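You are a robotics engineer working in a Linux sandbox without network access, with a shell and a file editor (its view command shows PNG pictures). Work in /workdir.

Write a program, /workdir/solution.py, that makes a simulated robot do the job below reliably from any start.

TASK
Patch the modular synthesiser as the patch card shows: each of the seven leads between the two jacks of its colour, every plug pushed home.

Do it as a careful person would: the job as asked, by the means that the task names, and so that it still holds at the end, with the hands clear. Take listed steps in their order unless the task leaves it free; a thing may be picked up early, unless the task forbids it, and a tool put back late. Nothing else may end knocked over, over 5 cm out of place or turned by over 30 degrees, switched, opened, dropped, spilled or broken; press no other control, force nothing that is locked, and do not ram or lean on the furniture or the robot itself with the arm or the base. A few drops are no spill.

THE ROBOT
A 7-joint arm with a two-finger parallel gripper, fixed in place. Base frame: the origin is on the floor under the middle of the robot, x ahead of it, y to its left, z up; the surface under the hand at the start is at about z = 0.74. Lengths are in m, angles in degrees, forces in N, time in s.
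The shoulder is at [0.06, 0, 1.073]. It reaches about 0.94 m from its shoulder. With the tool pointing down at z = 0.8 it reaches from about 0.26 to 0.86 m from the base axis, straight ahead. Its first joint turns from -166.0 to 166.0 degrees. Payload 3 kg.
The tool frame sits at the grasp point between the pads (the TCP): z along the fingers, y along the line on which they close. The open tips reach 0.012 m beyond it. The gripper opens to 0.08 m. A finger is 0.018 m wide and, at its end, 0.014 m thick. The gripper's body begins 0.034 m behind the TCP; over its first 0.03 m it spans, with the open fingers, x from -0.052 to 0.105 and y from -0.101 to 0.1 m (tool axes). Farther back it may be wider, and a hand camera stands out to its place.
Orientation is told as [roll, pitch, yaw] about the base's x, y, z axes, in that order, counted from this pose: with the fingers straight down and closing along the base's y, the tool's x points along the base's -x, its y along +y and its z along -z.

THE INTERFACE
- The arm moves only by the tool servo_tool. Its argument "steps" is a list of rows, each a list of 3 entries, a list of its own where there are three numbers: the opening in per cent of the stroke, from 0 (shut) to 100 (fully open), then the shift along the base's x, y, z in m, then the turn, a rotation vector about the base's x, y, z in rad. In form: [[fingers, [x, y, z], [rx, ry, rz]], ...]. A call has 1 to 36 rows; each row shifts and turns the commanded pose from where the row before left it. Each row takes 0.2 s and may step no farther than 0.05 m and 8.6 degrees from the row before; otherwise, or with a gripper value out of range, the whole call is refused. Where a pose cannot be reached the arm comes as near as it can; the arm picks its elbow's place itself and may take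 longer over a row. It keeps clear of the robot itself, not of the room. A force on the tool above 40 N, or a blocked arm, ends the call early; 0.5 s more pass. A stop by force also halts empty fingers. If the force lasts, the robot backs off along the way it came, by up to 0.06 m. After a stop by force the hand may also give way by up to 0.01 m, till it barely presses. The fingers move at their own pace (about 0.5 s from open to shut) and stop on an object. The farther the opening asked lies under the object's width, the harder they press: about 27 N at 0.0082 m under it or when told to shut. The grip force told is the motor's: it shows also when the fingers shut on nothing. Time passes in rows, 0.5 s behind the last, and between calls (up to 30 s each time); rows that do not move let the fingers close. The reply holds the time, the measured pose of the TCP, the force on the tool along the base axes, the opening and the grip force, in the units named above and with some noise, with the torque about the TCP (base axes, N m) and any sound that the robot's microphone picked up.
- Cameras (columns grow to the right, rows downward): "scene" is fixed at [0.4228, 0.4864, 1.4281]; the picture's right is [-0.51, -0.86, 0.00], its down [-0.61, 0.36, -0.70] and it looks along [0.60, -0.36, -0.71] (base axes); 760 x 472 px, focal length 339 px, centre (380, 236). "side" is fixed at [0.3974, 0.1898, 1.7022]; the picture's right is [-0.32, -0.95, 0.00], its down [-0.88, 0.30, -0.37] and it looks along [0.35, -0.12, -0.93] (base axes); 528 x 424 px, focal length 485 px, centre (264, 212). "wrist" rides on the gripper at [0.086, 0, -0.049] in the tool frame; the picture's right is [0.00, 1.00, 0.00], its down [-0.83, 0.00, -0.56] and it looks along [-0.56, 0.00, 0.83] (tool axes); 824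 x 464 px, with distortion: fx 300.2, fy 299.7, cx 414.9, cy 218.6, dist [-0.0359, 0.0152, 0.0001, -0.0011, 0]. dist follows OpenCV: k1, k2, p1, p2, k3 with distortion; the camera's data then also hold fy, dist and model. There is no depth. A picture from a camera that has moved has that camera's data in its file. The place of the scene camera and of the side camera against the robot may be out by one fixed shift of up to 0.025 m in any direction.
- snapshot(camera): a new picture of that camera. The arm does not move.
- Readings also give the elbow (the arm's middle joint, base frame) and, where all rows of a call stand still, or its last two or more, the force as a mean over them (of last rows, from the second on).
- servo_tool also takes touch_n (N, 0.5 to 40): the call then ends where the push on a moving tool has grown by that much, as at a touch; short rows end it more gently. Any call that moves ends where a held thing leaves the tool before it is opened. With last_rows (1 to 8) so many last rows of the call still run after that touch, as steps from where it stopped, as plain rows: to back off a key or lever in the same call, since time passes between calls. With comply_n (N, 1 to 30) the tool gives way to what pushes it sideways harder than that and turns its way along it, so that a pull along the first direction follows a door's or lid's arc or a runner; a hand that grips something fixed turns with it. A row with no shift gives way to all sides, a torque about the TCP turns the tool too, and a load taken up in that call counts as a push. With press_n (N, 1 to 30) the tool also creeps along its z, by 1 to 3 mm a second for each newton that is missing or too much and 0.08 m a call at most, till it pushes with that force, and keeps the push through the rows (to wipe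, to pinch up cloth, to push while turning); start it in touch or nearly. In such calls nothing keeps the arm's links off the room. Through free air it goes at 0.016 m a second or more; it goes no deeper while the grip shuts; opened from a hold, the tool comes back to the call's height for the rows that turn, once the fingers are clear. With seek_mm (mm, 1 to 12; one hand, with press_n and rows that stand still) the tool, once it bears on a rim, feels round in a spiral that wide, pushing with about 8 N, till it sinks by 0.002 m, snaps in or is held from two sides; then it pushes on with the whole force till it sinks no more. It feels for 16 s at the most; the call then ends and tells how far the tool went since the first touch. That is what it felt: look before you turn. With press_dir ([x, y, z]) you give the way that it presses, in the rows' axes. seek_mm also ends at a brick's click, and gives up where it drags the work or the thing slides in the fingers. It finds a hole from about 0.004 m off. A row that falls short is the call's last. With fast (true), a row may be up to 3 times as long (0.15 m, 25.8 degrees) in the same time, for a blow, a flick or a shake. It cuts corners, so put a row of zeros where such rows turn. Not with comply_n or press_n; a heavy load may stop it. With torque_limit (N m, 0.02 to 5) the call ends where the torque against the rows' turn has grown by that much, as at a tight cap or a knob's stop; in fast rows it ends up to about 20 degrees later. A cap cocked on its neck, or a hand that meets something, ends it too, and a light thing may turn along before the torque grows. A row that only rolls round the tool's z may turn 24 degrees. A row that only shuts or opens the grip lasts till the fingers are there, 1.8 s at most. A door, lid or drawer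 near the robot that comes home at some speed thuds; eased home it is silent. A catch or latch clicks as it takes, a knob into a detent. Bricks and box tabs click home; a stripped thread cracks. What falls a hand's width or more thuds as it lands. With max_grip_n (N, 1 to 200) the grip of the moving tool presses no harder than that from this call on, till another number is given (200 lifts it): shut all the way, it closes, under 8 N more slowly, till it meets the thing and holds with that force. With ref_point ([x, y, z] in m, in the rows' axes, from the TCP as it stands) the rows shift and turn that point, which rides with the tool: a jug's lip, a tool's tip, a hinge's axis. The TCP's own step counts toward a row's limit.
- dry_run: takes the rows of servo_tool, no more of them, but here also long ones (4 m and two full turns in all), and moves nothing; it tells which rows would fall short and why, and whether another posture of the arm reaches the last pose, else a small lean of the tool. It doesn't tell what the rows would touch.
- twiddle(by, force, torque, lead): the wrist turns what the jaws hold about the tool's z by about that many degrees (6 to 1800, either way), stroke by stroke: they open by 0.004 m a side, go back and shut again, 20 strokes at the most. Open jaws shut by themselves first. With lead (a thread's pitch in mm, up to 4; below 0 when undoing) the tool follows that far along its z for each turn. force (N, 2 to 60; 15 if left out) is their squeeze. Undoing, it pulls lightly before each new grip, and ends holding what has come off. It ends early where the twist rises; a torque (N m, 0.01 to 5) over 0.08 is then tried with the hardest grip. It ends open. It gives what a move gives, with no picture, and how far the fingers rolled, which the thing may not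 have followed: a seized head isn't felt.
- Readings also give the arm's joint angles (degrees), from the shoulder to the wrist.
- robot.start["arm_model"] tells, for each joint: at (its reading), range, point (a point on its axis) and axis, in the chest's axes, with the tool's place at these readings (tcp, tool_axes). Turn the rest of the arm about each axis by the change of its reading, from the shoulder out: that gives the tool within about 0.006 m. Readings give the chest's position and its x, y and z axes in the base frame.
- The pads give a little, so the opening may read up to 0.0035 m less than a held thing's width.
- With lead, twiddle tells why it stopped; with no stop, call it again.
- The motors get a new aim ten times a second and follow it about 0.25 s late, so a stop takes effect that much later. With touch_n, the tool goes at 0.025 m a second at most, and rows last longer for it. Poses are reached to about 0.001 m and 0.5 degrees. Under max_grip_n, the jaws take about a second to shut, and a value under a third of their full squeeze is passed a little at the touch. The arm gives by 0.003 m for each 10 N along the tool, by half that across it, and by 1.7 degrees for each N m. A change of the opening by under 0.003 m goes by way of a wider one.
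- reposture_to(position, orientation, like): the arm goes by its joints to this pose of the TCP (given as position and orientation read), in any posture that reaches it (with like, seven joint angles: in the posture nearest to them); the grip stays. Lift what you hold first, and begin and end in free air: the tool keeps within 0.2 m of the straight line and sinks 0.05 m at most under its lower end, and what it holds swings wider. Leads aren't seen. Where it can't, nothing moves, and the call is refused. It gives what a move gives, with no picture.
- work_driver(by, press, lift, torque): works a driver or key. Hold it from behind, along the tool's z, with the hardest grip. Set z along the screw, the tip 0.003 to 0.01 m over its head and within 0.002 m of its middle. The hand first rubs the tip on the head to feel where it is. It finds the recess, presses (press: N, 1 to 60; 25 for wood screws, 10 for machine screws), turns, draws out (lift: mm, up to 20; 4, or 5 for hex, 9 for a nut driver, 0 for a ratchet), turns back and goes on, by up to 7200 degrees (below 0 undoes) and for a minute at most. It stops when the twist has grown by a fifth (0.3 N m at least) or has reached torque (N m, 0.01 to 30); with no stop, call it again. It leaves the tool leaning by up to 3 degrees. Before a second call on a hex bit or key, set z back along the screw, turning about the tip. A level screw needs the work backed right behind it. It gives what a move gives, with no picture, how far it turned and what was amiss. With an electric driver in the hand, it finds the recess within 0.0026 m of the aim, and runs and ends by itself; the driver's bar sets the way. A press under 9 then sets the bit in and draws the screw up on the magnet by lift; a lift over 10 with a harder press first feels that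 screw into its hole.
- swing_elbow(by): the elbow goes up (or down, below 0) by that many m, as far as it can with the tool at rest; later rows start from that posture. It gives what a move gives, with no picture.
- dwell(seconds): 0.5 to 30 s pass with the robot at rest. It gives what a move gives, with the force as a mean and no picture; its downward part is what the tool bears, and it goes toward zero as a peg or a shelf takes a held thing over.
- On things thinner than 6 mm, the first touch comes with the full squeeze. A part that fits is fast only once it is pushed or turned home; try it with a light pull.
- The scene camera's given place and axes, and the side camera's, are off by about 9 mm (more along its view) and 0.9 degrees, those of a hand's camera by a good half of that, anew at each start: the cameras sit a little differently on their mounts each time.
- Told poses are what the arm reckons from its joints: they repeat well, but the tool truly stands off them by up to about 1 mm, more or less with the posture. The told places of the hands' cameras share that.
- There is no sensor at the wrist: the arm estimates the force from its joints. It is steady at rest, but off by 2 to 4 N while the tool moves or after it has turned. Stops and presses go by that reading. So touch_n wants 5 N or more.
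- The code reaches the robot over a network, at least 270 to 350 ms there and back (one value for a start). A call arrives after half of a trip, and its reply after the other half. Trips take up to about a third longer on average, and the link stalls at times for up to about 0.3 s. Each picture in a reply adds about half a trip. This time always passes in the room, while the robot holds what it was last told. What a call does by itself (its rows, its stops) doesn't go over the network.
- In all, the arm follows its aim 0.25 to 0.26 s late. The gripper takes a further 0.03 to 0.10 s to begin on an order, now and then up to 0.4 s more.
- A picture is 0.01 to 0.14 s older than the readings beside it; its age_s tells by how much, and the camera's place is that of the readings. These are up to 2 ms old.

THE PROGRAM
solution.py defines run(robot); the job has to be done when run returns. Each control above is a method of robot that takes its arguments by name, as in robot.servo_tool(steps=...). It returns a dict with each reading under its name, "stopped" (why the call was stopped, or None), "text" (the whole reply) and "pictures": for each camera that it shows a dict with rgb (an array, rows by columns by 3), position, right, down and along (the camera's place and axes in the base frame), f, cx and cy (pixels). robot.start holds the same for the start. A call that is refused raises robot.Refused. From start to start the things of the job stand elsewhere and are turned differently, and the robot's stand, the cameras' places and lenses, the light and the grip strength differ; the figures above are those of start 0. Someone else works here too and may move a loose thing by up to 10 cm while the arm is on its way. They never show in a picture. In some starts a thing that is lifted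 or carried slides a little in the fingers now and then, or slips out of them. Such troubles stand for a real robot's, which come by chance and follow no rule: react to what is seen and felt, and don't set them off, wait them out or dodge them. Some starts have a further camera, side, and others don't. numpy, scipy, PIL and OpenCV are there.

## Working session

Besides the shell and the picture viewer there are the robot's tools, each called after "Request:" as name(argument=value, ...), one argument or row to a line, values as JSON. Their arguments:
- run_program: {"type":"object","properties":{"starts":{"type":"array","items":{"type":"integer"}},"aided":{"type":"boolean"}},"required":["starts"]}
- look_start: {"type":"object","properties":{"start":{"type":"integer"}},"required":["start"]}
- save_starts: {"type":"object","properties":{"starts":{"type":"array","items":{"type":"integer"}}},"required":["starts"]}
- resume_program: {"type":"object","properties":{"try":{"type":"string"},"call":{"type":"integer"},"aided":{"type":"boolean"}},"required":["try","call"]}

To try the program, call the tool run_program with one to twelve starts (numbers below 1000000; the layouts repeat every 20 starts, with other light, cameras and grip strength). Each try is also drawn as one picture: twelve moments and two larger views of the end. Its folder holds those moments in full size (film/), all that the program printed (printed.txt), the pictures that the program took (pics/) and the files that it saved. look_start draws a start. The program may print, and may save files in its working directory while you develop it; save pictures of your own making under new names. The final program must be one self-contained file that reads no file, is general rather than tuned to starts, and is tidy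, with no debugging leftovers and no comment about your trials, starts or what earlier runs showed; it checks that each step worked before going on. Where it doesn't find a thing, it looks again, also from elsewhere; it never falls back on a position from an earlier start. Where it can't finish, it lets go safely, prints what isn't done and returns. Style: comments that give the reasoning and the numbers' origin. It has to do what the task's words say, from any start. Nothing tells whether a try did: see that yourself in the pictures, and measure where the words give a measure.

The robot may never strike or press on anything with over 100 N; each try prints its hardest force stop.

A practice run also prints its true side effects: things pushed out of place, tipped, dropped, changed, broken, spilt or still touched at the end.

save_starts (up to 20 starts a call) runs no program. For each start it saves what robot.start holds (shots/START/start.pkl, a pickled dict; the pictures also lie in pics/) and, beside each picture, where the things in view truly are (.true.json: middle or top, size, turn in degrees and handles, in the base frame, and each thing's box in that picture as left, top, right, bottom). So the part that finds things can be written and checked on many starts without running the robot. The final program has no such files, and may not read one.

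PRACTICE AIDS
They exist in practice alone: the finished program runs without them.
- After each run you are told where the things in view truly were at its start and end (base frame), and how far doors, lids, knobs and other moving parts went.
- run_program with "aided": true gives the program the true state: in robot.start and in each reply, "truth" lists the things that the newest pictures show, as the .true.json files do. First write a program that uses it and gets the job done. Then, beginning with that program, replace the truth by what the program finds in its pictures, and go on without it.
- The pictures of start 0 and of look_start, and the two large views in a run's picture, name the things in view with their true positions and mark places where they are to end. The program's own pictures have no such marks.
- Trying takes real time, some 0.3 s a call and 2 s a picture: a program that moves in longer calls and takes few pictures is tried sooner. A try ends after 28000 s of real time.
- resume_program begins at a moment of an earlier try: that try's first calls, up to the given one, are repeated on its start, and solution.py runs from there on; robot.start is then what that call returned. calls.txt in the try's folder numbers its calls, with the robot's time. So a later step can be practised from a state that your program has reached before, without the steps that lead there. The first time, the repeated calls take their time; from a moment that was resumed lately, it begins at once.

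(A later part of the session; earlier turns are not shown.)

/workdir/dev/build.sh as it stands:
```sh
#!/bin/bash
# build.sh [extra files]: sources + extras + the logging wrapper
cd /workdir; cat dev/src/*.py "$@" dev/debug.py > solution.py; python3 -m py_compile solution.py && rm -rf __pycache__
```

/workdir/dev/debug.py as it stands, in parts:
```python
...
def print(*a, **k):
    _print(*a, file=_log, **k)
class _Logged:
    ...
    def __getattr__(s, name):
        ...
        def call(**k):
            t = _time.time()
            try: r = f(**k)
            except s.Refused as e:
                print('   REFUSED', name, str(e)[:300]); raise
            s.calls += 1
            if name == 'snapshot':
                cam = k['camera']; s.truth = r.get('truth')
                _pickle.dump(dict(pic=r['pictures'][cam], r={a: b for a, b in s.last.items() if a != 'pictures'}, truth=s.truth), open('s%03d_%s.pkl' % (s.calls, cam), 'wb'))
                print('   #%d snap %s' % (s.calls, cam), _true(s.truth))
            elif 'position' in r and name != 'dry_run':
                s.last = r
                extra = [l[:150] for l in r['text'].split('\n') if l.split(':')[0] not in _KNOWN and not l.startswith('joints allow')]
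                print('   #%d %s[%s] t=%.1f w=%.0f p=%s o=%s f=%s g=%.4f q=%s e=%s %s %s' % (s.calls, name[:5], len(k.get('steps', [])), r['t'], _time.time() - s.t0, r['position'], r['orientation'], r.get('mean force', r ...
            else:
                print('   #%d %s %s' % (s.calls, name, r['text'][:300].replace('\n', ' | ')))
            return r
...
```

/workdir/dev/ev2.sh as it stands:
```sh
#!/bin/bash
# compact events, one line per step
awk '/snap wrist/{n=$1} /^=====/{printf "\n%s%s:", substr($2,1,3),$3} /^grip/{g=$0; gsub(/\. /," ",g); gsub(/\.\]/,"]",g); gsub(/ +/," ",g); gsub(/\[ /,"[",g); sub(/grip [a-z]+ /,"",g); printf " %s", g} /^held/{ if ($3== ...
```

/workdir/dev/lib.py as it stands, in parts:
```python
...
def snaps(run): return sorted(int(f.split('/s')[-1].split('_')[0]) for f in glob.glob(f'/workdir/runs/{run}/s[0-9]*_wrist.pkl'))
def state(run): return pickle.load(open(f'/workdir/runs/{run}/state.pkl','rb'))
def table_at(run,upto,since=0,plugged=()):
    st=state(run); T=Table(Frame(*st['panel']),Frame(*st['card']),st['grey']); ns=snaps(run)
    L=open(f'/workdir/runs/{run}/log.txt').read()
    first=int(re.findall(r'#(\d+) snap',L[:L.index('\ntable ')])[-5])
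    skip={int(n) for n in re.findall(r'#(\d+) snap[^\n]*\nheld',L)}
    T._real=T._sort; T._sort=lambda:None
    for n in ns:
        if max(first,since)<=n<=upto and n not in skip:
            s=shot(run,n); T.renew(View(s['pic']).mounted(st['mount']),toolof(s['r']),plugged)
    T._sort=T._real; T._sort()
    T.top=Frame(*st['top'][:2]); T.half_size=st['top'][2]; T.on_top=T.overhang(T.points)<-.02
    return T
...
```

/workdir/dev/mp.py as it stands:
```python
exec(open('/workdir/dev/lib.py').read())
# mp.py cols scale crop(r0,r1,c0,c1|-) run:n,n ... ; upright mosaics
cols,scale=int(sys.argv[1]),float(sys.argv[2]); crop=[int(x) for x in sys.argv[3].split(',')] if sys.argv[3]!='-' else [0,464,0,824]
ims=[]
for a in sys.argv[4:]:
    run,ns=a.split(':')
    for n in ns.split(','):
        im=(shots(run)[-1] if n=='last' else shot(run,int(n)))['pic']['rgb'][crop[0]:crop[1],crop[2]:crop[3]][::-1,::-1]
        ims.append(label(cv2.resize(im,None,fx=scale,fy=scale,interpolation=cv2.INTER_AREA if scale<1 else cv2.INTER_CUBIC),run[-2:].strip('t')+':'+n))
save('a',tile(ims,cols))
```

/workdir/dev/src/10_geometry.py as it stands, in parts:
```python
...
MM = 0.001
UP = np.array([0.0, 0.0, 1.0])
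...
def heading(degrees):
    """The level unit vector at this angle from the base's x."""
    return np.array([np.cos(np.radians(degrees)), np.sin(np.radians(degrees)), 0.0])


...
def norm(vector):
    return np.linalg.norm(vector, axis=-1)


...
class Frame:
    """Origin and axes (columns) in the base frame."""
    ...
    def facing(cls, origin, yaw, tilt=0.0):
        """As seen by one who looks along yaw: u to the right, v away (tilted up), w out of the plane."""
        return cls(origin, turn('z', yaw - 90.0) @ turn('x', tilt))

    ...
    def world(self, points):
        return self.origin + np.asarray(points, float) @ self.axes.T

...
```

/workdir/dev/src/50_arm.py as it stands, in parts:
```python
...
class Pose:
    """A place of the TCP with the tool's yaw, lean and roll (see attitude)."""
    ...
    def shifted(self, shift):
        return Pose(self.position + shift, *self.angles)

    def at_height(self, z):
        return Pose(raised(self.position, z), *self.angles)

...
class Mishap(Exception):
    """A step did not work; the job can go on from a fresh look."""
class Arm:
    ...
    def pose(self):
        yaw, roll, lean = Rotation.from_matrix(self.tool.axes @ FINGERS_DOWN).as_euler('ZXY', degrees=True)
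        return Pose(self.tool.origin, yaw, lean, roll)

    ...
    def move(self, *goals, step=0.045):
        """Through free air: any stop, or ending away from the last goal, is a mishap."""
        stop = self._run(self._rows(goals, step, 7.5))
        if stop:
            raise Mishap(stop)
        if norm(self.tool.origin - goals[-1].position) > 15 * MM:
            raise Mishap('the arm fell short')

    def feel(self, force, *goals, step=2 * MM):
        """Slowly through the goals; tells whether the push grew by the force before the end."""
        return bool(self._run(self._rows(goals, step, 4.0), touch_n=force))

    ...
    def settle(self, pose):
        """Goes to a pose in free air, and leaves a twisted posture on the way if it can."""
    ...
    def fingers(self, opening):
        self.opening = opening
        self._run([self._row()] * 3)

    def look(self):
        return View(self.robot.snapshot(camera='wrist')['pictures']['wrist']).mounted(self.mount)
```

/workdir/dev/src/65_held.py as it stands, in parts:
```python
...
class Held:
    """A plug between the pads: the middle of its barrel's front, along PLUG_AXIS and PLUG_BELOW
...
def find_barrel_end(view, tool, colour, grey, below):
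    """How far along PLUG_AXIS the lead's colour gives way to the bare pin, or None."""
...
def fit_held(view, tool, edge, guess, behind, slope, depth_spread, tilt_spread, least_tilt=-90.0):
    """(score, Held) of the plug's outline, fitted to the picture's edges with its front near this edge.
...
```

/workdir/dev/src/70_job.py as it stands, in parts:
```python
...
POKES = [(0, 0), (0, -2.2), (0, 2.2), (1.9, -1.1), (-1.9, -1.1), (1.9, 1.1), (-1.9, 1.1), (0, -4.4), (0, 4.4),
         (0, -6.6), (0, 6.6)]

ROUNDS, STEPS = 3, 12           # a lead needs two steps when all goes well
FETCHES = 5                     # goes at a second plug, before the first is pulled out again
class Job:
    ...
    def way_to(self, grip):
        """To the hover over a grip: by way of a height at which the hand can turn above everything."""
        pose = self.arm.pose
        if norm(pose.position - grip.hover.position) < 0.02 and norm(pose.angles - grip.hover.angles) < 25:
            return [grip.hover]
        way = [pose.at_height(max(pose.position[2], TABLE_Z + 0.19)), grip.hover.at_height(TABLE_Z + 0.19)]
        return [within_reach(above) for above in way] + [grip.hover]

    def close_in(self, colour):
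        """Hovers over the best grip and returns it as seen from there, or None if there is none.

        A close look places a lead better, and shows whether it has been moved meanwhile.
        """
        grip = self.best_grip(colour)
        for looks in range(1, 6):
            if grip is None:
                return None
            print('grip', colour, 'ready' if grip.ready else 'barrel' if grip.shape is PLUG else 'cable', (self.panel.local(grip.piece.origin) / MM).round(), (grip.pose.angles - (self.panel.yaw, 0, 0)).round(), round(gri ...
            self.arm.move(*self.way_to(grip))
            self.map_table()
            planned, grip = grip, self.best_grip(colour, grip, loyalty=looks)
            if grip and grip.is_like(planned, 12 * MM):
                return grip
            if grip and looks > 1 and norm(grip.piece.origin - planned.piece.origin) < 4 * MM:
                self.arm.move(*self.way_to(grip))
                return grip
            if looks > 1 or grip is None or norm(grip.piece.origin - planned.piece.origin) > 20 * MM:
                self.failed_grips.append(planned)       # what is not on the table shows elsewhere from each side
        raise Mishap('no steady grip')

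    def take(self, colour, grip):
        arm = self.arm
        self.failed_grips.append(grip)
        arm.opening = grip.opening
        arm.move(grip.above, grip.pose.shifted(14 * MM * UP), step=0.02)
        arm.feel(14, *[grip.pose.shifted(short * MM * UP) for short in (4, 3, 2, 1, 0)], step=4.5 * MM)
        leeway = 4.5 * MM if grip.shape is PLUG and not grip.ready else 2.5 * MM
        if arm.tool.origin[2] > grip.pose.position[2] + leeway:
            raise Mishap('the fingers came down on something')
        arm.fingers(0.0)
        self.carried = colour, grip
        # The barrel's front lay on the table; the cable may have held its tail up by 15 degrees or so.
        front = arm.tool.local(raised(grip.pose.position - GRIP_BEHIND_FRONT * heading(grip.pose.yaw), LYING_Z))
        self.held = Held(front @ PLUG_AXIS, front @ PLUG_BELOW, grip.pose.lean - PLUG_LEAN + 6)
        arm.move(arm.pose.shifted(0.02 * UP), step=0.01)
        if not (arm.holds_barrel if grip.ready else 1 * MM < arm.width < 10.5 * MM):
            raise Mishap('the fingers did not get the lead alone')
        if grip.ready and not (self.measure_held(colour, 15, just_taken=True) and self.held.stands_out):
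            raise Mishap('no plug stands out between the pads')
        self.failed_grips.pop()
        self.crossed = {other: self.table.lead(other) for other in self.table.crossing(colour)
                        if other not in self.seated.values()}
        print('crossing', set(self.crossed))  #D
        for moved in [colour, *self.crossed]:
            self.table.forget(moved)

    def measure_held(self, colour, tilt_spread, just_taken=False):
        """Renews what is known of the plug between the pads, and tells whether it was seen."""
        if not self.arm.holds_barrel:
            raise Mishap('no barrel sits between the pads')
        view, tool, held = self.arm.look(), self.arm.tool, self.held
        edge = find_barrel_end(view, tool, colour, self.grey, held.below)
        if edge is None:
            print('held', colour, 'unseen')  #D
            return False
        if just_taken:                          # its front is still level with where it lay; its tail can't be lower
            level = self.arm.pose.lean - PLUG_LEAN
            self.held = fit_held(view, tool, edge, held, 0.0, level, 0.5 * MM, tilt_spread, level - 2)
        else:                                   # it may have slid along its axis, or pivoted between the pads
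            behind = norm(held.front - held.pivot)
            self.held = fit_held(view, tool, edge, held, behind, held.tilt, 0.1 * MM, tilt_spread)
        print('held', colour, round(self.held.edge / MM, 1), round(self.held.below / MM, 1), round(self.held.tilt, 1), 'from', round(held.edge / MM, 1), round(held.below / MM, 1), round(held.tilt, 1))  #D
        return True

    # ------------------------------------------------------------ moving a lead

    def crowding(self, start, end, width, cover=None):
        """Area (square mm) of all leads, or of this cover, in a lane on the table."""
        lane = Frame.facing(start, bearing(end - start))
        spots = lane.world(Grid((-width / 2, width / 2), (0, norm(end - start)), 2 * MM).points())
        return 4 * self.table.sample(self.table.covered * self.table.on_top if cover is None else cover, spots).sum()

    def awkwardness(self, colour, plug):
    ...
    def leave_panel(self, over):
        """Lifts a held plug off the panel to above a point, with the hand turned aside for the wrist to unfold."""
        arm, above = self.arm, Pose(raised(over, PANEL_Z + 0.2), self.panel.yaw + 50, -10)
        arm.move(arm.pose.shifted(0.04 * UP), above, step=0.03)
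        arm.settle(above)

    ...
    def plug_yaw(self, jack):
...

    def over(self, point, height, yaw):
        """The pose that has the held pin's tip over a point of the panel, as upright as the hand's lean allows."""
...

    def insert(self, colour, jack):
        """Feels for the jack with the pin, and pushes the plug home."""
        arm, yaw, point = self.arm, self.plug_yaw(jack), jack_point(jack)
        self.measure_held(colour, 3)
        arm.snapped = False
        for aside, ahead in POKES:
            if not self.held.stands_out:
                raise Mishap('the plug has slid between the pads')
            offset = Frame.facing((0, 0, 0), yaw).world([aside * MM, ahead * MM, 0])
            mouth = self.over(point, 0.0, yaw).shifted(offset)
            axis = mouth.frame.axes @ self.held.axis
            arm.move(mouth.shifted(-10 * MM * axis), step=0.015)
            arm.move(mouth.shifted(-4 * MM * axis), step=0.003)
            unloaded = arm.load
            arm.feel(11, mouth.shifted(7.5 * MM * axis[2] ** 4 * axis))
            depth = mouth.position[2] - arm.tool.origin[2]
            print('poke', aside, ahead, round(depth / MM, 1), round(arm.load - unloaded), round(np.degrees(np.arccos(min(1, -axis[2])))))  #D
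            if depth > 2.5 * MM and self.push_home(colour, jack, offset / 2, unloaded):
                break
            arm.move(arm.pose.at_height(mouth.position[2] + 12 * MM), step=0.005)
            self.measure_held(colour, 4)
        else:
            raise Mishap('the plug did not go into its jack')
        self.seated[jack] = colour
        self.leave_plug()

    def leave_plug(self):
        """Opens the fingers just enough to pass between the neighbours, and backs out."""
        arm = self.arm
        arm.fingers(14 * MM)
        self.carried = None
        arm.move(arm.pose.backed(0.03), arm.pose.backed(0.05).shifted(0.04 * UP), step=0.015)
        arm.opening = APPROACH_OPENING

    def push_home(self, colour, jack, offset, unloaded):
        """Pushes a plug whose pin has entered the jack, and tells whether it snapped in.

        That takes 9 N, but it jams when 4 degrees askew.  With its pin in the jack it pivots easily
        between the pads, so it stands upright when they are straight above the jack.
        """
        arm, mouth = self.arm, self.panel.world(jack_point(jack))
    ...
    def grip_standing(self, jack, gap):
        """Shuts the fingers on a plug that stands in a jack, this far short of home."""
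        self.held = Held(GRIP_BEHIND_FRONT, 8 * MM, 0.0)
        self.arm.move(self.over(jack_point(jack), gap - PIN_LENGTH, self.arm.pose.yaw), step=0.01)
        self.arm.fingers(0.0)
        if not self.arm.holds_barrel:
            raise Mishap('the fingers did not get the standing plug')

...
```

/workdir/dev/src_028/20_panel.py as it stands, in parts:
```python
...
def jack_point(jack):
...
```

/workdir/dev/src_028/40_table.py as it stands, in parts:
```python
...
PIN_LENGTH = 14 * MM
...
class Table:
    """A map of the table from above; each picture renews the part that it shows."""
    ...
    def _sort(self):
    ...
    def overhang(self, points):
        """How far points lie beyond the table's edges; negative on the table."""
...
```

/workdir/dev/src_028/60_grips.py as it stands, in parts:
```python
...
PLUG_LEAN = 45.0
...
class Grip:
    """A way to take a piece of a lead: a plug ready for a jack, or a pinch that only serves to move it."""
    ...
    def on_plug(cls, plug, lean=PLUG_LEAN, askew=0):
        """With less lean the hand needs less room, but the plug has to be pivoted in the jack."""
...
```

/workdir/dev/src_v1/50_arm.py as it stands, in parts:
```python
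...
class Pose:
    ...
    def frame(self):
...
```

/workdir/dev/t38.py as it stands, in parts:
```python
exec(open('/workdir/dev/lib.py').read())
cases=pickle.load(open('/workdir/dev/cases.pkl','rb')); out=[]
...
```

View /workdir/pics/a.png

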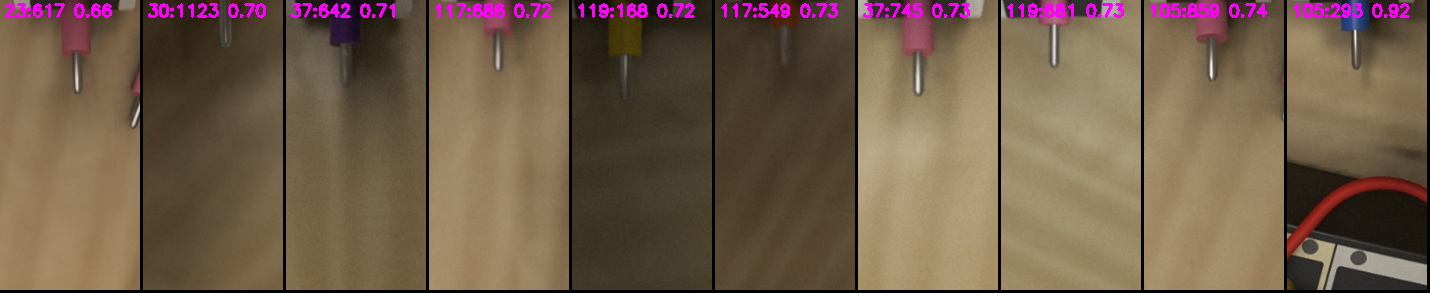

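```bash
cd /workdir; python3 - <<'E'
def sub(p,a,b):
    s=open(p).read(); assert s.count(a)==1,(p,a,s.count(a)); open(p,'w').write(s.replace(a,b))
p='dev/src/70_job.py'; s=open(p).read()
a=s.index('    def measure_held('); b=s.index('    # ------------------------------------------------------------ moving a lead')
s=s[:a]+'''    def measure_taken(self, colour):
        """Measures a plug that has just been lifted, and tells whether it stands out between the pads."""
        view, tool = self.arm.look(), self.arm.tool
        edge = find_barrel_end(view, tool, colour, self.grey, self.held.below)
        if edge is None:
            return False
        level = self.arm.pose.lean - PLUG_LEAN  # its front is still level with where it lay; its tail can't be lower
        _, self.held = fit_held(view, tool, edge, self.held, 0.0, level, 0.5 * MM, 15, level - 2)
        print('held', colour, round(self.held.edge / MM, 1), round(self.held.below / MM, 1), round(self.held.tilt, 1))  #D
        return self.held.stands_out

    def measure_held(self, colour, tilt_spread):
        """Follows the plug as it slides or pivots between the pads, and tells whether it was seen."""
        if not self.arm.holds_barrel:
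            raise Mishap('no barrel sits between the pads')
        view, tool, held = self.arm.look(), self.arm.tool, self.held
        edge = find_barrel_end(view, tool, colour, self.grey, held.below)
        # A cable that crosses the view hides the barrel's end or fakes another; the whole outline decides.
        score, fitted = max((fit_held(view, tool, front, held, norm(held.front - held.pivot), held.tilt, 0.1 * MM,
                                      tilt_spread) for front in (held.edge, edge) if front), key=lambda fit: fit[0])
        if edge is None and score < 1.0:        # a plug in full view scores 1.0 to 1.5
            print('held', colour, 'unseen')  #D
            return False
        self.held = fitted
        print('held', colour, round(self.held.edge / MM, 1), round(self.held.below / MM, 1), round(self.held.tilt, 1), 'from', round(held.edge / MM, 1), round(held.below / MM, 1), round(held.tilt, 1), round(score, 2))  #D
        return True

'''+s[b:]
s=s.replace('''if grip.ready and not (self.measure_held(colour, 15, just_taken=True) and self.held.stands_out):''','''if grip.ready and not self.measure_taken(colour):''')
a=s.index('    def insert('); b=s.index('    def leave_plug(')
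s=s[:a]+'''    def insert(self, colour, jack):
        """Feels for the jack with the pin, and pushes the plug home."""
        arm, pokes, strokes = self.arm, list(POKES), list(STROKES)
        self.measure_held(colour, 3)
        arm.snapped = False
        while pokes:
            if not self.held.stands_out:
                raise Mishap('the plug has slid between the pads')
            offset = Frame.facing((0, 0, 0), self.plug_yaw(jack)).world(np.append(pokes[0], 0) * MM)
            entered, unloaded = self.poke(jack, offset)
            if entered and self.push_home(colour, jack, offset / 2, unloaded):
                self.seated[jack] = colour
                self.leave_plug()
                return
            if entered and not strokes:
                break
            if not entered:
                del pokes[0]
            if strokes and (entered or len(pokes) == len(POKES) // 2):
                self.brush(jack, strokes.pop(0))
            else:
                arm.move(self.over(jack_point(jack), 12 * MM, self.plug_yaw(jack)).shifted(offset), step=0.005)
            self.measure_held(colour, 4)
        raise Mishap('the plug did not go into its jack')

    def poke(self, jack, offset):
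        """Lowers the pin along its own axis.  Returns whether it entered, and the load on the tool before."""
        arm, mouth = self.arm, self.over(jack_point(jack), 0.0, self.plug_yaw(jack)).shifted(offset)
        axis = mouth.frame.axes @ self.held.axis
        if arm.tool.origin[2] > mouth.position[2] + 7 * MM:
            arm.move(mouth.shifted(-10 * MM * axis), step=0.015)
        arm.move(mouth.shifted(-3 * MM * axis), step=0.003)
        unloaded = arm.load
        arm.feel(11, mouth.shifted(7.5 * MM * axis[2] ** 4 * axis))      # a slanting pin wedges sooner
        depth = mouth.position[2] - arm.tool.origin[2]
        print('poke', *(offset[:2] / MM).round(1), round(depth / MM, 1), round(arm.load - unloaded), round(np.degrees(np.arccos(min(1, -axis[2])))))  #D
        return depth > 2.5 * MM, unloaded

    def brush(self, jack, stroke):
        """Strokes across a jack with the pin: a cable that lies there would be caught under the barrel."""
        arm, yaw = self.arm, self.plug_yaw(jack)
        begin, end = (self.over(jack_point(jack), 2.5 * MM, yaw).shifted(ahead * MM * heading(yaw)) for ahead in stroke)
        print('brush', stroke)  #D
        arm.move(arm.pose.at_height(begin.position[2] + 10 * MM), step=0.005)
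        arm.move(arm.pose.shifted(0.02 * UP), begin.shifted(0.03 * UP), step=0.015)
        arm.feel(8, begin, step=4 * MM)
        arm.feel(8, end, step=4 * MM)

'''+s[b:]
s=s.replace('''ROUNDS, STEPS =''','''# Where the pin begins and ends a stroke across a jack, in mm beyond it; knobs and the other row are 34 mm off.
STROKES = [(-14, 18), (10, -20), (-14, 18)]

ROUNDS, STEPS =''')
open(p,'w').write(s)
E
sed -i 's|/^(lay\|lane\|draw\|look\|rider\|fold)/|/^(lay\|lane\|draw\|look\|rider\|fold\|brush)/|' dev/ev2.sh
cat > dev/mkres.py <<'E'
# mkres.py run call colour row column [more leads] -> dev/exp_res.py: goes on with insert() from that moment
exec(open('/workdir/dev/lib.py').read())
run,n,col,row,column=sys.argv[1:6]; n=int(n); st=state(run); L=open(f'/workdir/runs/{run}/log.txt').read()
L=L[:L.index(f'#{n+1} ')]; held=re.findall(r'^held \w+ (-?[\d.]+) (-?[\d.]+) (-?[\d.]+)',L,re.M)[-1]
patch=eval(re.findall(r'^card (.*)',L,re.M)[-1]); k=int(re.findall(r'^===== \w+ (\d+)',L,re.M)[-1])
order=[(j,c) for c in sorted(patch,key=lambda c:patch[c][0][1]) for j in patch[c][::-1]]
f=lambda x: [f(y) for y in x] if isinstance(x,tuple) else np.asarray(x).tolist()
open('/workdir/dev/exp_res.py','w').write(f'''
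def restore(robot):
    job = Job(robot); job.panel = Frame(*{f(st['panel'])}); job.grey = np.array({f(st['grey'])}, 'f4'); job.arm.mount = np.array({f(st['mount'])})
    T = job.table = Table(job.panel, Frame(*{f(st['card'])}), job.grey); top = {f(st['top'])}
    T.top = Frame(*top[:2]); T.half_size = np.array(top[2]); T.on_top = T.overhang(T.points) < -.02; T._sort()
    job.patch = {patch}; job.seated = {dict(order[:k])}; job.arm.opening = 0.0
    job.held = Held({held[0]}*MM, {held[1]}*MM, {held[2]}); job.carried = {col!r}, Grip.on_plug(job.panel)
    return job, {col!r}, ({row!r}, {column})
''')
E
cat > dev/exp_ins.py <<'E'
def run(robot):
    job, colour, jack = restore(robot)
    brush = job.brush
    def brush2(jack, stroke):
        job.arm.look(); brush(jack, stroke)
    job.brush = brush2
    print('===== x 0')
    try: job.insert(colour, jack)
    except Mishap as m: print('MISHAP', m)
    job.arm.look()
E
grep -E '^ *(494|495|496)\b' runs/029_start101/calls.txt | cut -c1-150; grep -E '#(494|495|496) ' runs/029_start101/log.txt | cut -c1-100
python3 dev/mkres.py 029_start101 495 purple front 6; dev/build.sh dev/exp_res.py dev/exp_ins.py
```

```text
494 916.9 s servo_tool
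495 917.2 s dry_run
496 917.5 s snapshot
   #494 servo[6] t=916.9 w=1212 p=[0.6694, -0.0877, 0.8512] o=[0.0, -45.3, 19.8] f=[-1.6, -0.6, -2.7
   #495 dry_run every row is in reach
   #496 snap wrist 
```

Request:
resume_program(
  try="029_start101",
  call=494,
  aided=false,
)

```text
start 101: the program ran to its end; ended at 1080 s after 100 calls; force stops 0; side effects: none; picture: runs/030_start101/film.png
truly, at the start (base frame, m): red modular lead middle [0.862, 0.247, 0.743]; red patch plug middle [0.841, 0.141, 0.745], turned 157.0 degrees; red patch plug middle [0.882, 0.141, 0.745], turned 161.0 degrees; blue modular lead middle [0.694, 0.293, 0.743]; blue patch plug middle [0.708, 0.186, 0.745], turned 29.0 degrees; blue patch plug middle [0.748, 0.199, 0.745], turned 178.0 degrees; pink modular lead middle [0.558, 0.207, 0.743]; pink patch plug middle [0.547, 0.103, 0.745], turned 14.0 degrees; pink patch plug middle [0.583, 0.1, 0.745], turned 173.0 degrees; yellow modular lead middle [0.487, 0.216, 0.743]; yellow patch plug middle [0.445, 0.115, 0.745], turned 10.0 degrees; yellow patch plug middle [0.484, 0.108, 0.745], turned 29.0 degrees; green modular lead middle [0.728, -0.424, 0.744]; green patch plug middle [0.754, -0.309, 0.745], turned 80.0 degrees; green patch plug middle [0.793, -0.349, 0.745], turned -16.0 degrees; orange modular lead middle [0.701, -0.459, 0.743]
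truly, at the end (base frame, m): red modular lead middle [0.688, 0.045, 0.831]; red patch plug middle [0.683, 0.083, 0.801], turned -148.0 degrees; red patch plug middle [0.713, -0.03, 0.801], turned 8.0 degrees; blue modular lead middle [0.712, -0.105, 0.82]; blue patch plug middle [0.679, -0.029, 0.801], turned -170.0 degrees; blue patch plug middle [0.711, -0.086, 0.801], turned 27.0 degrees; pink modular lead middle [0.563, 0.201, 0.743]; pink patch plug middle [0.576, 0.095, 0.745], turned 35.0 degrees; pink patch plug middle [0.593, 0.101, 0.745], turned 92.0 degrees; yellow modular lead middle [0.746, -0.006, 0.827]; yellow patch plug middle [0.681, 0.027, 0.801], turned -175.0 degrees; yellow patch plug middle [0.712, -0.058, 0.801], turned -38.0 degrees; green modular lead middle [0.745, -0.045, 0.851]; green patch plug middle [0.68, -0.001, 0.801], turned 9.0 degrees; green patch plug middle [0.71, -0.113, 0.802], turned -2.0 degrees; orange modular lead middle [0.689, -0.016, 0.848]
END wall 528 calls 100
```

```bash
cd /workdir; dev/ev2.sh 030_start101; ns=$(python3 -c "
exec(open('/workdir/dev/lib.py').read()); print(','.join(map(str,snaps('030_start101')[-12:])))"); python3 dev/mp.py 6 0.9 130,370,260,570 030_start101:$ns
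```

```text
x0: h#1(18.7,-4.5) P0.5 h#6(18.4,-4.0) P5.7 j4.1 j4.0 j4.0 j3.9 j3.8 h#16(18.8,-4.3) jR3.9 brush h#27(20.2,1.0) P6.6 j4.2 j4.1 j4.2 j4.2 j4.3 h#36(20.8,-5.0) jR3.9 brush h#47(20.7,3.0) P0.8 h#51(20.0,0.0) P-0.1 h#56(20.6,-1.5) P1.2 h#61(20.3,-3.0) P4.6 j4.2 j4.1 j4.0 j3.9 j3.9 h#71(20.0,-3.6) jR4.0 brush h#82(19.1,5.0) P-0.4 h#86(19.8,0.0) P0.3 h#91(19.3,4.0) P5.6 j2.6 S0.9
```

View /workdir/pics/a.png

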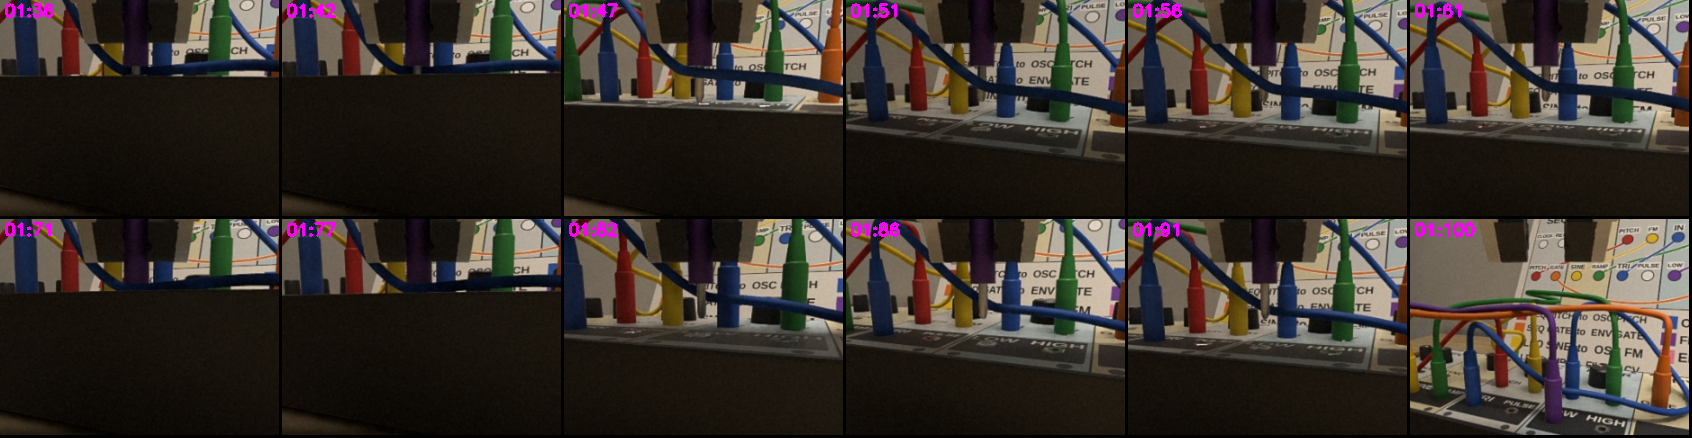

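```bash
cd /workdir; cat > dev/exp_ins.py <<'E'
STROKES = [(12, -50)] * 2
def run(robot):
    job, colour, jack = restore(robot)
    brush = job.brush
    def brush2(jack, stroke):
        brush(jack, stroke); job.arm.look()
    job.brush = brush2
    print('===== x 0')
    try: job.insert(colour, jack)
    except Mishap as m: print('MISHAP', m)
    job.arm.look()
E
dev/build.sh dev/exp_res.py dev/exp_ins.py
```

```text
(no output)
```

Request:
resume_program(
  try="029_start101",
  call=494,
  aided=false,
)

```text
start 101: the program ran to its end; ended at 1003 s after 58 calls; force stops 0; side effects: none; picture: runs/031_start101/film.png
truly, at the start (base frame, m): red modular lead middle [0.862, 0.247, 0.743]; red patch plug middle [0.841, 0.141, 0.745], turned 157.0 degrees; red patch plug middle [0.882, 0.141, 0.745], turned 161.0 degrees; blue modular lead middle [0.694, 0.293, 0.743]; blue patch plug middle [0.708, 0.186, 0.745], turned 29.0 degrees; blue patch plug middle [0.748, 0.199, 0.745], turned 178.0 degrees; pink modular lead middle [0.558, 0.207, 0.743]; pink patch plug middle [0.547, 0.103, 0.745], turned 14.0 degrees; pink patch plug middle [0.583, 0.1, 0.745], turned 173.0 degrees; yellow modular lead middle [0.487, 0.216, 0.743]; yellow patch plug middle [0.445, 0.115, 0.745], turned 10.0 degrees; yellow patch plug middle [0.484, 0.108, 0.745], turned 29.0 degrees; green modular lead middle [0.728, -0.424, 0.744]; green patch plug middle [0.754, -0.309, 0.745], turned 80.0 degrees; green patch plug middle [0.793, -0.349, 0.745], turned -16.0 degrees; orange modular lead middle [0.701, -0.459, 0.743]
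truly, at the end (base frame, m): red modular lead middle [0.688, 0.046, 0.831]; red patch plug middle [0.683, 0.083, 0.801], turned -148.0 degrees; red patch plug middle [0.713, -0.03, 0.801], turned 7.0 degrees; blue modular lead middle [0.7, -0.109, 0.819]; blue patch plug middle [0.679, -0.029, 0.801], turned -172.0 degrees; blue patch plug middle [0.711, -0.086, 0.801], turned 27.0 degrees; pink modular lead middle [0.563, 0.201, 0.743]; pink patch plug middle [0.576, 0.095, 0.745], turned 35.0 degrees; pink patch plug middle [0.593, 0.101, 0.745], turned 92.0 degrees; yellow modular lead middle [0.747, -0.006, 0.827]; yellow patch plug middle [0.681, 0.027, 0.801], turned -175.0 degrees; yellow patch plug middle [0.712, -0.058, 0.801], turned -39.0 degrees; green modular lead middle [0.746, -0.045, 0.849]; green patch plug middle [0.68, -0.001, 0.801], turned 10.0 degrees; green patch plug middle [0.71, -0.113, 0.802], turned -3.0 degrees; orange modular lead middle [0.691, -0.016, 0.853]
END wall 240 calls 58
```

```bash
cd /workdir; dev/ev2.sh 031_start101; ns=$(python3 -c "
exec(open('/workdir/dev/lib.py').read()); print(','.join(map(str,snaps('031_start101')[-6:])))"); python3 dev/mp.py 6 0.9 130,370,260,570 031_start101:$ns
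```

```text
x0: h#1(18.7,-4.5) P0.6 h#6(18.4,-6.5) P0.9 h#11(18.6,-6.0) P-0.2 h#16(18.3,-6.0) P-0.1 h#21(18.6,-6.5) P0.4 h#26(18.6,-6.0) P0.1 brush h#35(20.1,-1.0) P1.6 h#39(18.5,-1.0) P0.2 h#44(18.5,-6.0) P-0.2 h#49(18.2,-6.0) P4.5 j3.4 S0.7
```

```bash
cd /workdir; grep -B4 'MISHAP.*force on the tool' runs/029_start105/log.txt | grep -v '^--' | sed -E 's/ w=[0-9]+//; s/ e=\[[^]]*\]//; s/ t=[0-9.]+//' | cut -c1-200 | sed -n '1,15p;56,60p'; grep -B5 -A1 'passed its limit' runs/029_start119/log.txt | sed -E 's/ w=[0-9]+//; s/ e=\[[^]]*\]//; s/ t=[0-9.]+//' | cut -c1-220
```

```text
   #1702 servo[12] p=[0.5451, 0.0388, 0.9561] o=[0.4, -45.0, 50.6] f=[-0.2, 2.5, -2.0] g=0.0179 q=[31, -5, -31, 147, 81, 32, -122]  
   #1703 servo[7] p=[0.5811, 0.0374, 0.8414] o=[-0.1, -44.9, 7.4] f=[-2.4, 4.2, -1.3] g=0.0179 q=[39, 22, -31, 134, 160, 19, -152]  
   #1704 dry_run every row is in reach
   #1705 servo[4] p=[0.5965, 0.04, 0.8237] o=[-1.7, -45.7, 7.9] f=[-5.4, 3.1, 1.9] g=0.0177 q=[40, 27, -32, 131, 163, 20, -152]  ['stopped in row 4: the force on the tool passed its limit at 40 N (the
MISHAP green stopped in row 4: the force on the tool passed its limit at 40 N (the readings are from after the stop); the commanded pose is now the measured one
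   #2892 servo[12] p=[0.5734, -0.0472, 0.9557] o=[-0.6, -44.9, 51.1] f=[-0.2, -1.2, -3.8] g=0.0179 q=[37, 3, -50, 140, 75, 43, -124]  
   #2893 servo[6] p=[0.6089, -0.0552, 0.8444] o=[1.0, -45.2, 16.6] f=[-1.1, -2.6, 5.7] g=0.0177 q=[40, 28, -44, 134, 127, 35, -131]  
   #2894 dry_run every row is in reach
   #2895 servo[4] p=[0.6142, -0.0556, 0.8442] o=[1.8, -45.5, 16.0] f=[-4.5, -1.1, 5.5] g=0.0179 q=[39, 28, -44, 133, 127, 35, -130]  ['stopped in row 3: the force on the tool passed its limit at 59 N 
MISHAP blue stopped in row 3: the force on the tool passed its limit at 59 N (the readings are from after the stop); the commanded pose is now the measured one
   #2909 servo[12] p=[0.573, -0.0465, 0.9553] o=[-0.1, -44.7, 51.1] f=[-0.1, -1.4, -4.1] g=0.0177 q=[14, 2, -27, 140, 73, 42, -123]  
   #2910 servo[6] p=[0.6089, -0.0534, 0.8441] o=[0.4, -45.1, 16.9] f=[-2.4, -1.1, 4.5] g=0.0177 q=[17, 22, -22, 132, 129, 26, -141]  
   #2911 dry_run every row is in reach
   #2912 servo[4] p=[0.6139, -0.0536, 0.8449] o=[1.5, -45.5, 16.2] f=[-5.0, -1.0, 4.6] g=0.0179 q=[15, 22, -20, 131, 128, 27, -140]  ['stopped in row 4: the force on the tool passed its limit at 59 N 
MISHAP blue stopped in row 4: the force on the tool passed its limit at 59 N (the readings are from after the stop); the commanded pose is now the measured one
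   #3399 servo[12] p=[0.5725, -0.0463, 0.9558] o=[0.1, -44.8, 50.9] f=[1.2, -1.7, -0.9] g=0.0179 q=[11, 2, -24, 140, 73, 42, -123]  
   #3400 servo[7] p=[0.608, -0.0493, 0.8445] o=[0.3, -45.1, 7.2] f=[-2.0, -2.7, 7.0] g=0.0177 q=[18, 22, -21, 130, 144, 20, -146]  
   #3401 dry_run every row is in reach
   #3402 servo[4] p=[0.6154, -0.05, 0.8419] o=[0.7, -45.3, 6.8] f=[-4.8, -2.7, 9.6] g=0.0179 q=[18, 24, -21, 129, 144, 21, -145]  ['stopped in row 4: the force on the tool passed its limit at 52 N (th
MISHAP stopped in row 4: the force on the tool passed its limit at 52 N (the readings are from after the stop); the commanded pose is now the measured one
   #119 servo[13] p=[0.512, 0.1775, 0.8124] o=[-0.1, 0.0, -76.8] f=[-1.3, -0.2, 1.9] g=0.0182 q=[12, 19, 8, 140, -8, 22, 104]  
   #120 snap wrist 
   #121 dry_run every row is in reach
   #122 servo[3] p=[0.5119, 0.1815, 0.7659] o=[0.1, 0.0, -76.4] f=[-1.6, 1.4, 3.7] g=0.0182 q=[14, 27, 6, 138, -10, 16, 105]  
   #123 servo[7] p=[0.511, 0.1829, 0.7526] o=[0.1, 0.1, -76.4] f=[-0.8, -1.9, -0.1] g=0.0182 q=[19, 29, 3, 137, -5, 14, 102] {'touch_n': 14} 
   #124 servo[3] p=[0.5109, 0.1827, 0.7527] o=[-0.2, -0.1, -76.4] f=[-1.34, -2.06, 1.07] g=0.0137 q=[19, 29, 2, 137, -5, 15, 102]  ['stopped in row 1: the force on the tool passed its limit at 40 N (the readings are from
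   #125 servo[3] p=[0.5105, 0.1833, 0.7726] o=[-0.2, -0.1, -76.4] f=[-1.1, -0.8, -3.5] g=0.0087 q=[18, 25, 3, 138, -4, 17, 102]  
```

```bash
cd /workdir; python3 - <<'E'
def sub(p,a,b):
    s=open(p).read(); assert s.count(a)==1,(p,a,s.count(a)); open(p,'w').write(s.replace(a,b))
p='dev/src/70_job.py'
sub(p,'''# Where the pin begins and ends a stroke across a jack, in mm beyond it; knobs and the other row are 34 mm off.
STROKES = [(-14, 18), (10, -20), (-14, 18)]''','''# Where the pin begins and ends a stroke across a jack, in mm beyond it.  A cable springs back from a short
# stroke; the way to the front is free for a long one, while knobs or plugs stand 34 mm behind a jack.
STROKES = [(12, -50), (-14, 18), (12, -50)]''')
sub(p,'''        arm.move(arm.pose.shifted(0.04 * UP), above, step=0.03)
        arm.settle(above)''','''        # The folded wrist comes out the way it went in only from the full lean.
        arm.move(Pose(arm.pose.position + 0.04 * UP, arm.pose.yaw, -PLUG_LEAN), above, step=0.03)
        arm.settle(above)''')
sub(p,'''        self.arm.move(self.over(jack_point(jack), gap - PIN_LENGTH, self.arm.pose.yaw), step=0.01)
        self.arm.fingers(0.0)''','''        if self.arm.feel(15, self.over(jack_point(jack), gap - PIN_LENGTH, self.arm.pose.yaw), step=4 * MM):
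            raise Mishap('something keeps the fingers from a standing plug')
        self.arm.fingers(0.0)''')
sub('dev/debug.py','''            t = _time.time()
''','''            t = _time.time()
            if t - s.t0 > 4200: raise RuntimeError('out of test time')
''')
E
dev/ev2.sh 029_start120 | grep -n 'steady' | cut -c1-330; grep -A12 -m2 '^look purple' runs/029_start101/log.txt | grep snap | head -3;  grep -B3 '^look purple' runs/029_start101/log.txt | grep snap | tr -d '\n'; grep -B14 'no steady' runs/029_start120/log.txt | grep snap | head -8 | tr -d '\n'
```

```text
9:blu5: barrel [-68 -105 -46] [29 -15 -10] 5.1 barrel [-70 -100 -46] [176 30 0] 6.9 barrel [-66 -111 -46] [34 -15 -10] 5.2 look barrel [-62 -106 -46] [12 -15 -10] 5.1 barrel [-66 -100 -46] [187 30 10] 6.9 barrel [-64 -111 -46] [5 -15 0] 4.9 barrel [-68 -100 -46] [172 30 0] 6.8 barrel [-67 -111 -46] [-0 0 0] 5.4 !blue no steady g
10:blu5: barrel [-68 -105 -46] [-6 -15 0] 5.7 look barrel [-62 -106 -46] [12 -15 -10] 5.1 barrel [-66 -100 -46] [186 30 10] 6.8 barrel [-63 -111 -46] [25 -15 -10] 5.1 barrel [-68 -101 -46] [183 30 0] 6.5 barrel [-66 -111 -46] [12 -15 0] 5.2 !blue no steady grip
11:blu5: barrel [-68 -106 -46] [-6 -15 0] 5.7 look barrel [-62 -106 -46] [12 -15 -10] 5.1 barrel [-65 -100 -46] [186 30 10] 6.7 barrel [-64 -111 -46] [24 -15 -10] 5.1 barrel [-69 -101 -46] [184 30 0] 6.6 barrel [-66 -111 -46] [-2 0 0] 5.4 !blue no steady grip
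12:blu5: barrel [-68 -105 -46] [-6 -15 0] 5.7 look barrel [-61 -106 -46] [12 -15 -10] 5.1 barrel [-66 -100 -46] [186 30 10] 6.7 barrel [-63 -110 -46] [4 -15 0] 4.9 barrel [-67 -100 -46] [172 30 0] 6.8 barrel [-66 -111 -46] [35 -15 -10] 5.2 !blue no steady grip
13:blu5: barrel [-68 -105 -46] [-6 -15 0] 5.7 look barrel [-61 -106 -46] [12 -15 -10] 5.1 barrel [-66 -99 -46] [185 30 10] 6.5 barrel [-63 -111 -46] [25 -15 -10] 5.1 barrel [-68 -101 -46] [183 30 0] 6.5 barrel [-66 -111 -46] [-2 0 0] 5.4 !blue no steady grip
   #1232 snap wrist 
   #1234 snap wrist 
   #1236 snap wrist 
   #1230 snap wrist    #1388 snap wrist    #1430 snap wrist    #1486 snap wrist    #1528 snap wrist    #1564 snap wrist    #1600 snap wrist    #1644 snap wrist    #1685 snap wrist    #230 snap wrist    #233 snap wrist    #236 snap wrist    #239 snap wrist    #264 snap wrist    #267 snap wrist    #270 snap wrist    #273 snap wrist 
```

```bash
cd /workdir; python3 dev/mp.py 3 0.62 - 029_start101:1230,1388,1528 029_start120:230,233,236
```

```text
(no output)
```

View /workdir/pics/a.png

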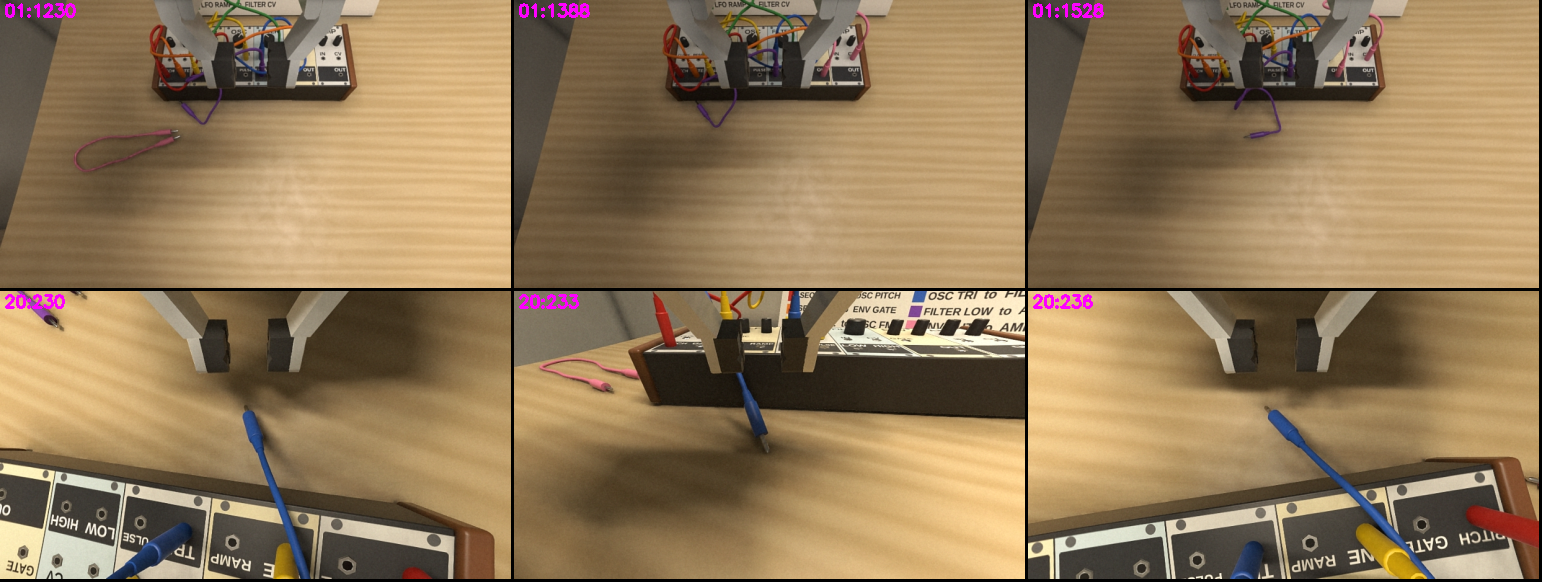

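```bash
cd /workdir; python3 - <<'E'
def sub(p,a,b):
    s=open(p).read(); assert s.count(a)==1,(p,a,s.count(a)); open(p,'w').write(s.replace(a,b))
p='dev/src/70_job.py'
sub(p,'''            if grip and looks > 1 and norm(grip.piece.origin - planned.piece.origin) < 4 * MM:
                self.arm.move(*self.way_to(grip))
                return grip
            if looks > 1 or grip is None or norm(grip.piece.origin - planned.piece.origin) > 20 * MM:
''','''            moved = norm(grip.piece.origin - planned.piece.origin) if grip else np.inf
            # A plug with its tail in the air shows up to 12 mm off from a low camera; a steep view settles it.
            if looks > 1 and moved < (12 * MM if planned.pose.lean >= 0 else 4 * MM):
                self.arm.move(*self.way_to(grip))
                return grip
            if looks > 1 or moved > 20 * MM:
''')
E
dev/build.sh; rm -rf dev/src_032; cp -r dev/src dev/src_032
```

```text
(no output)
```

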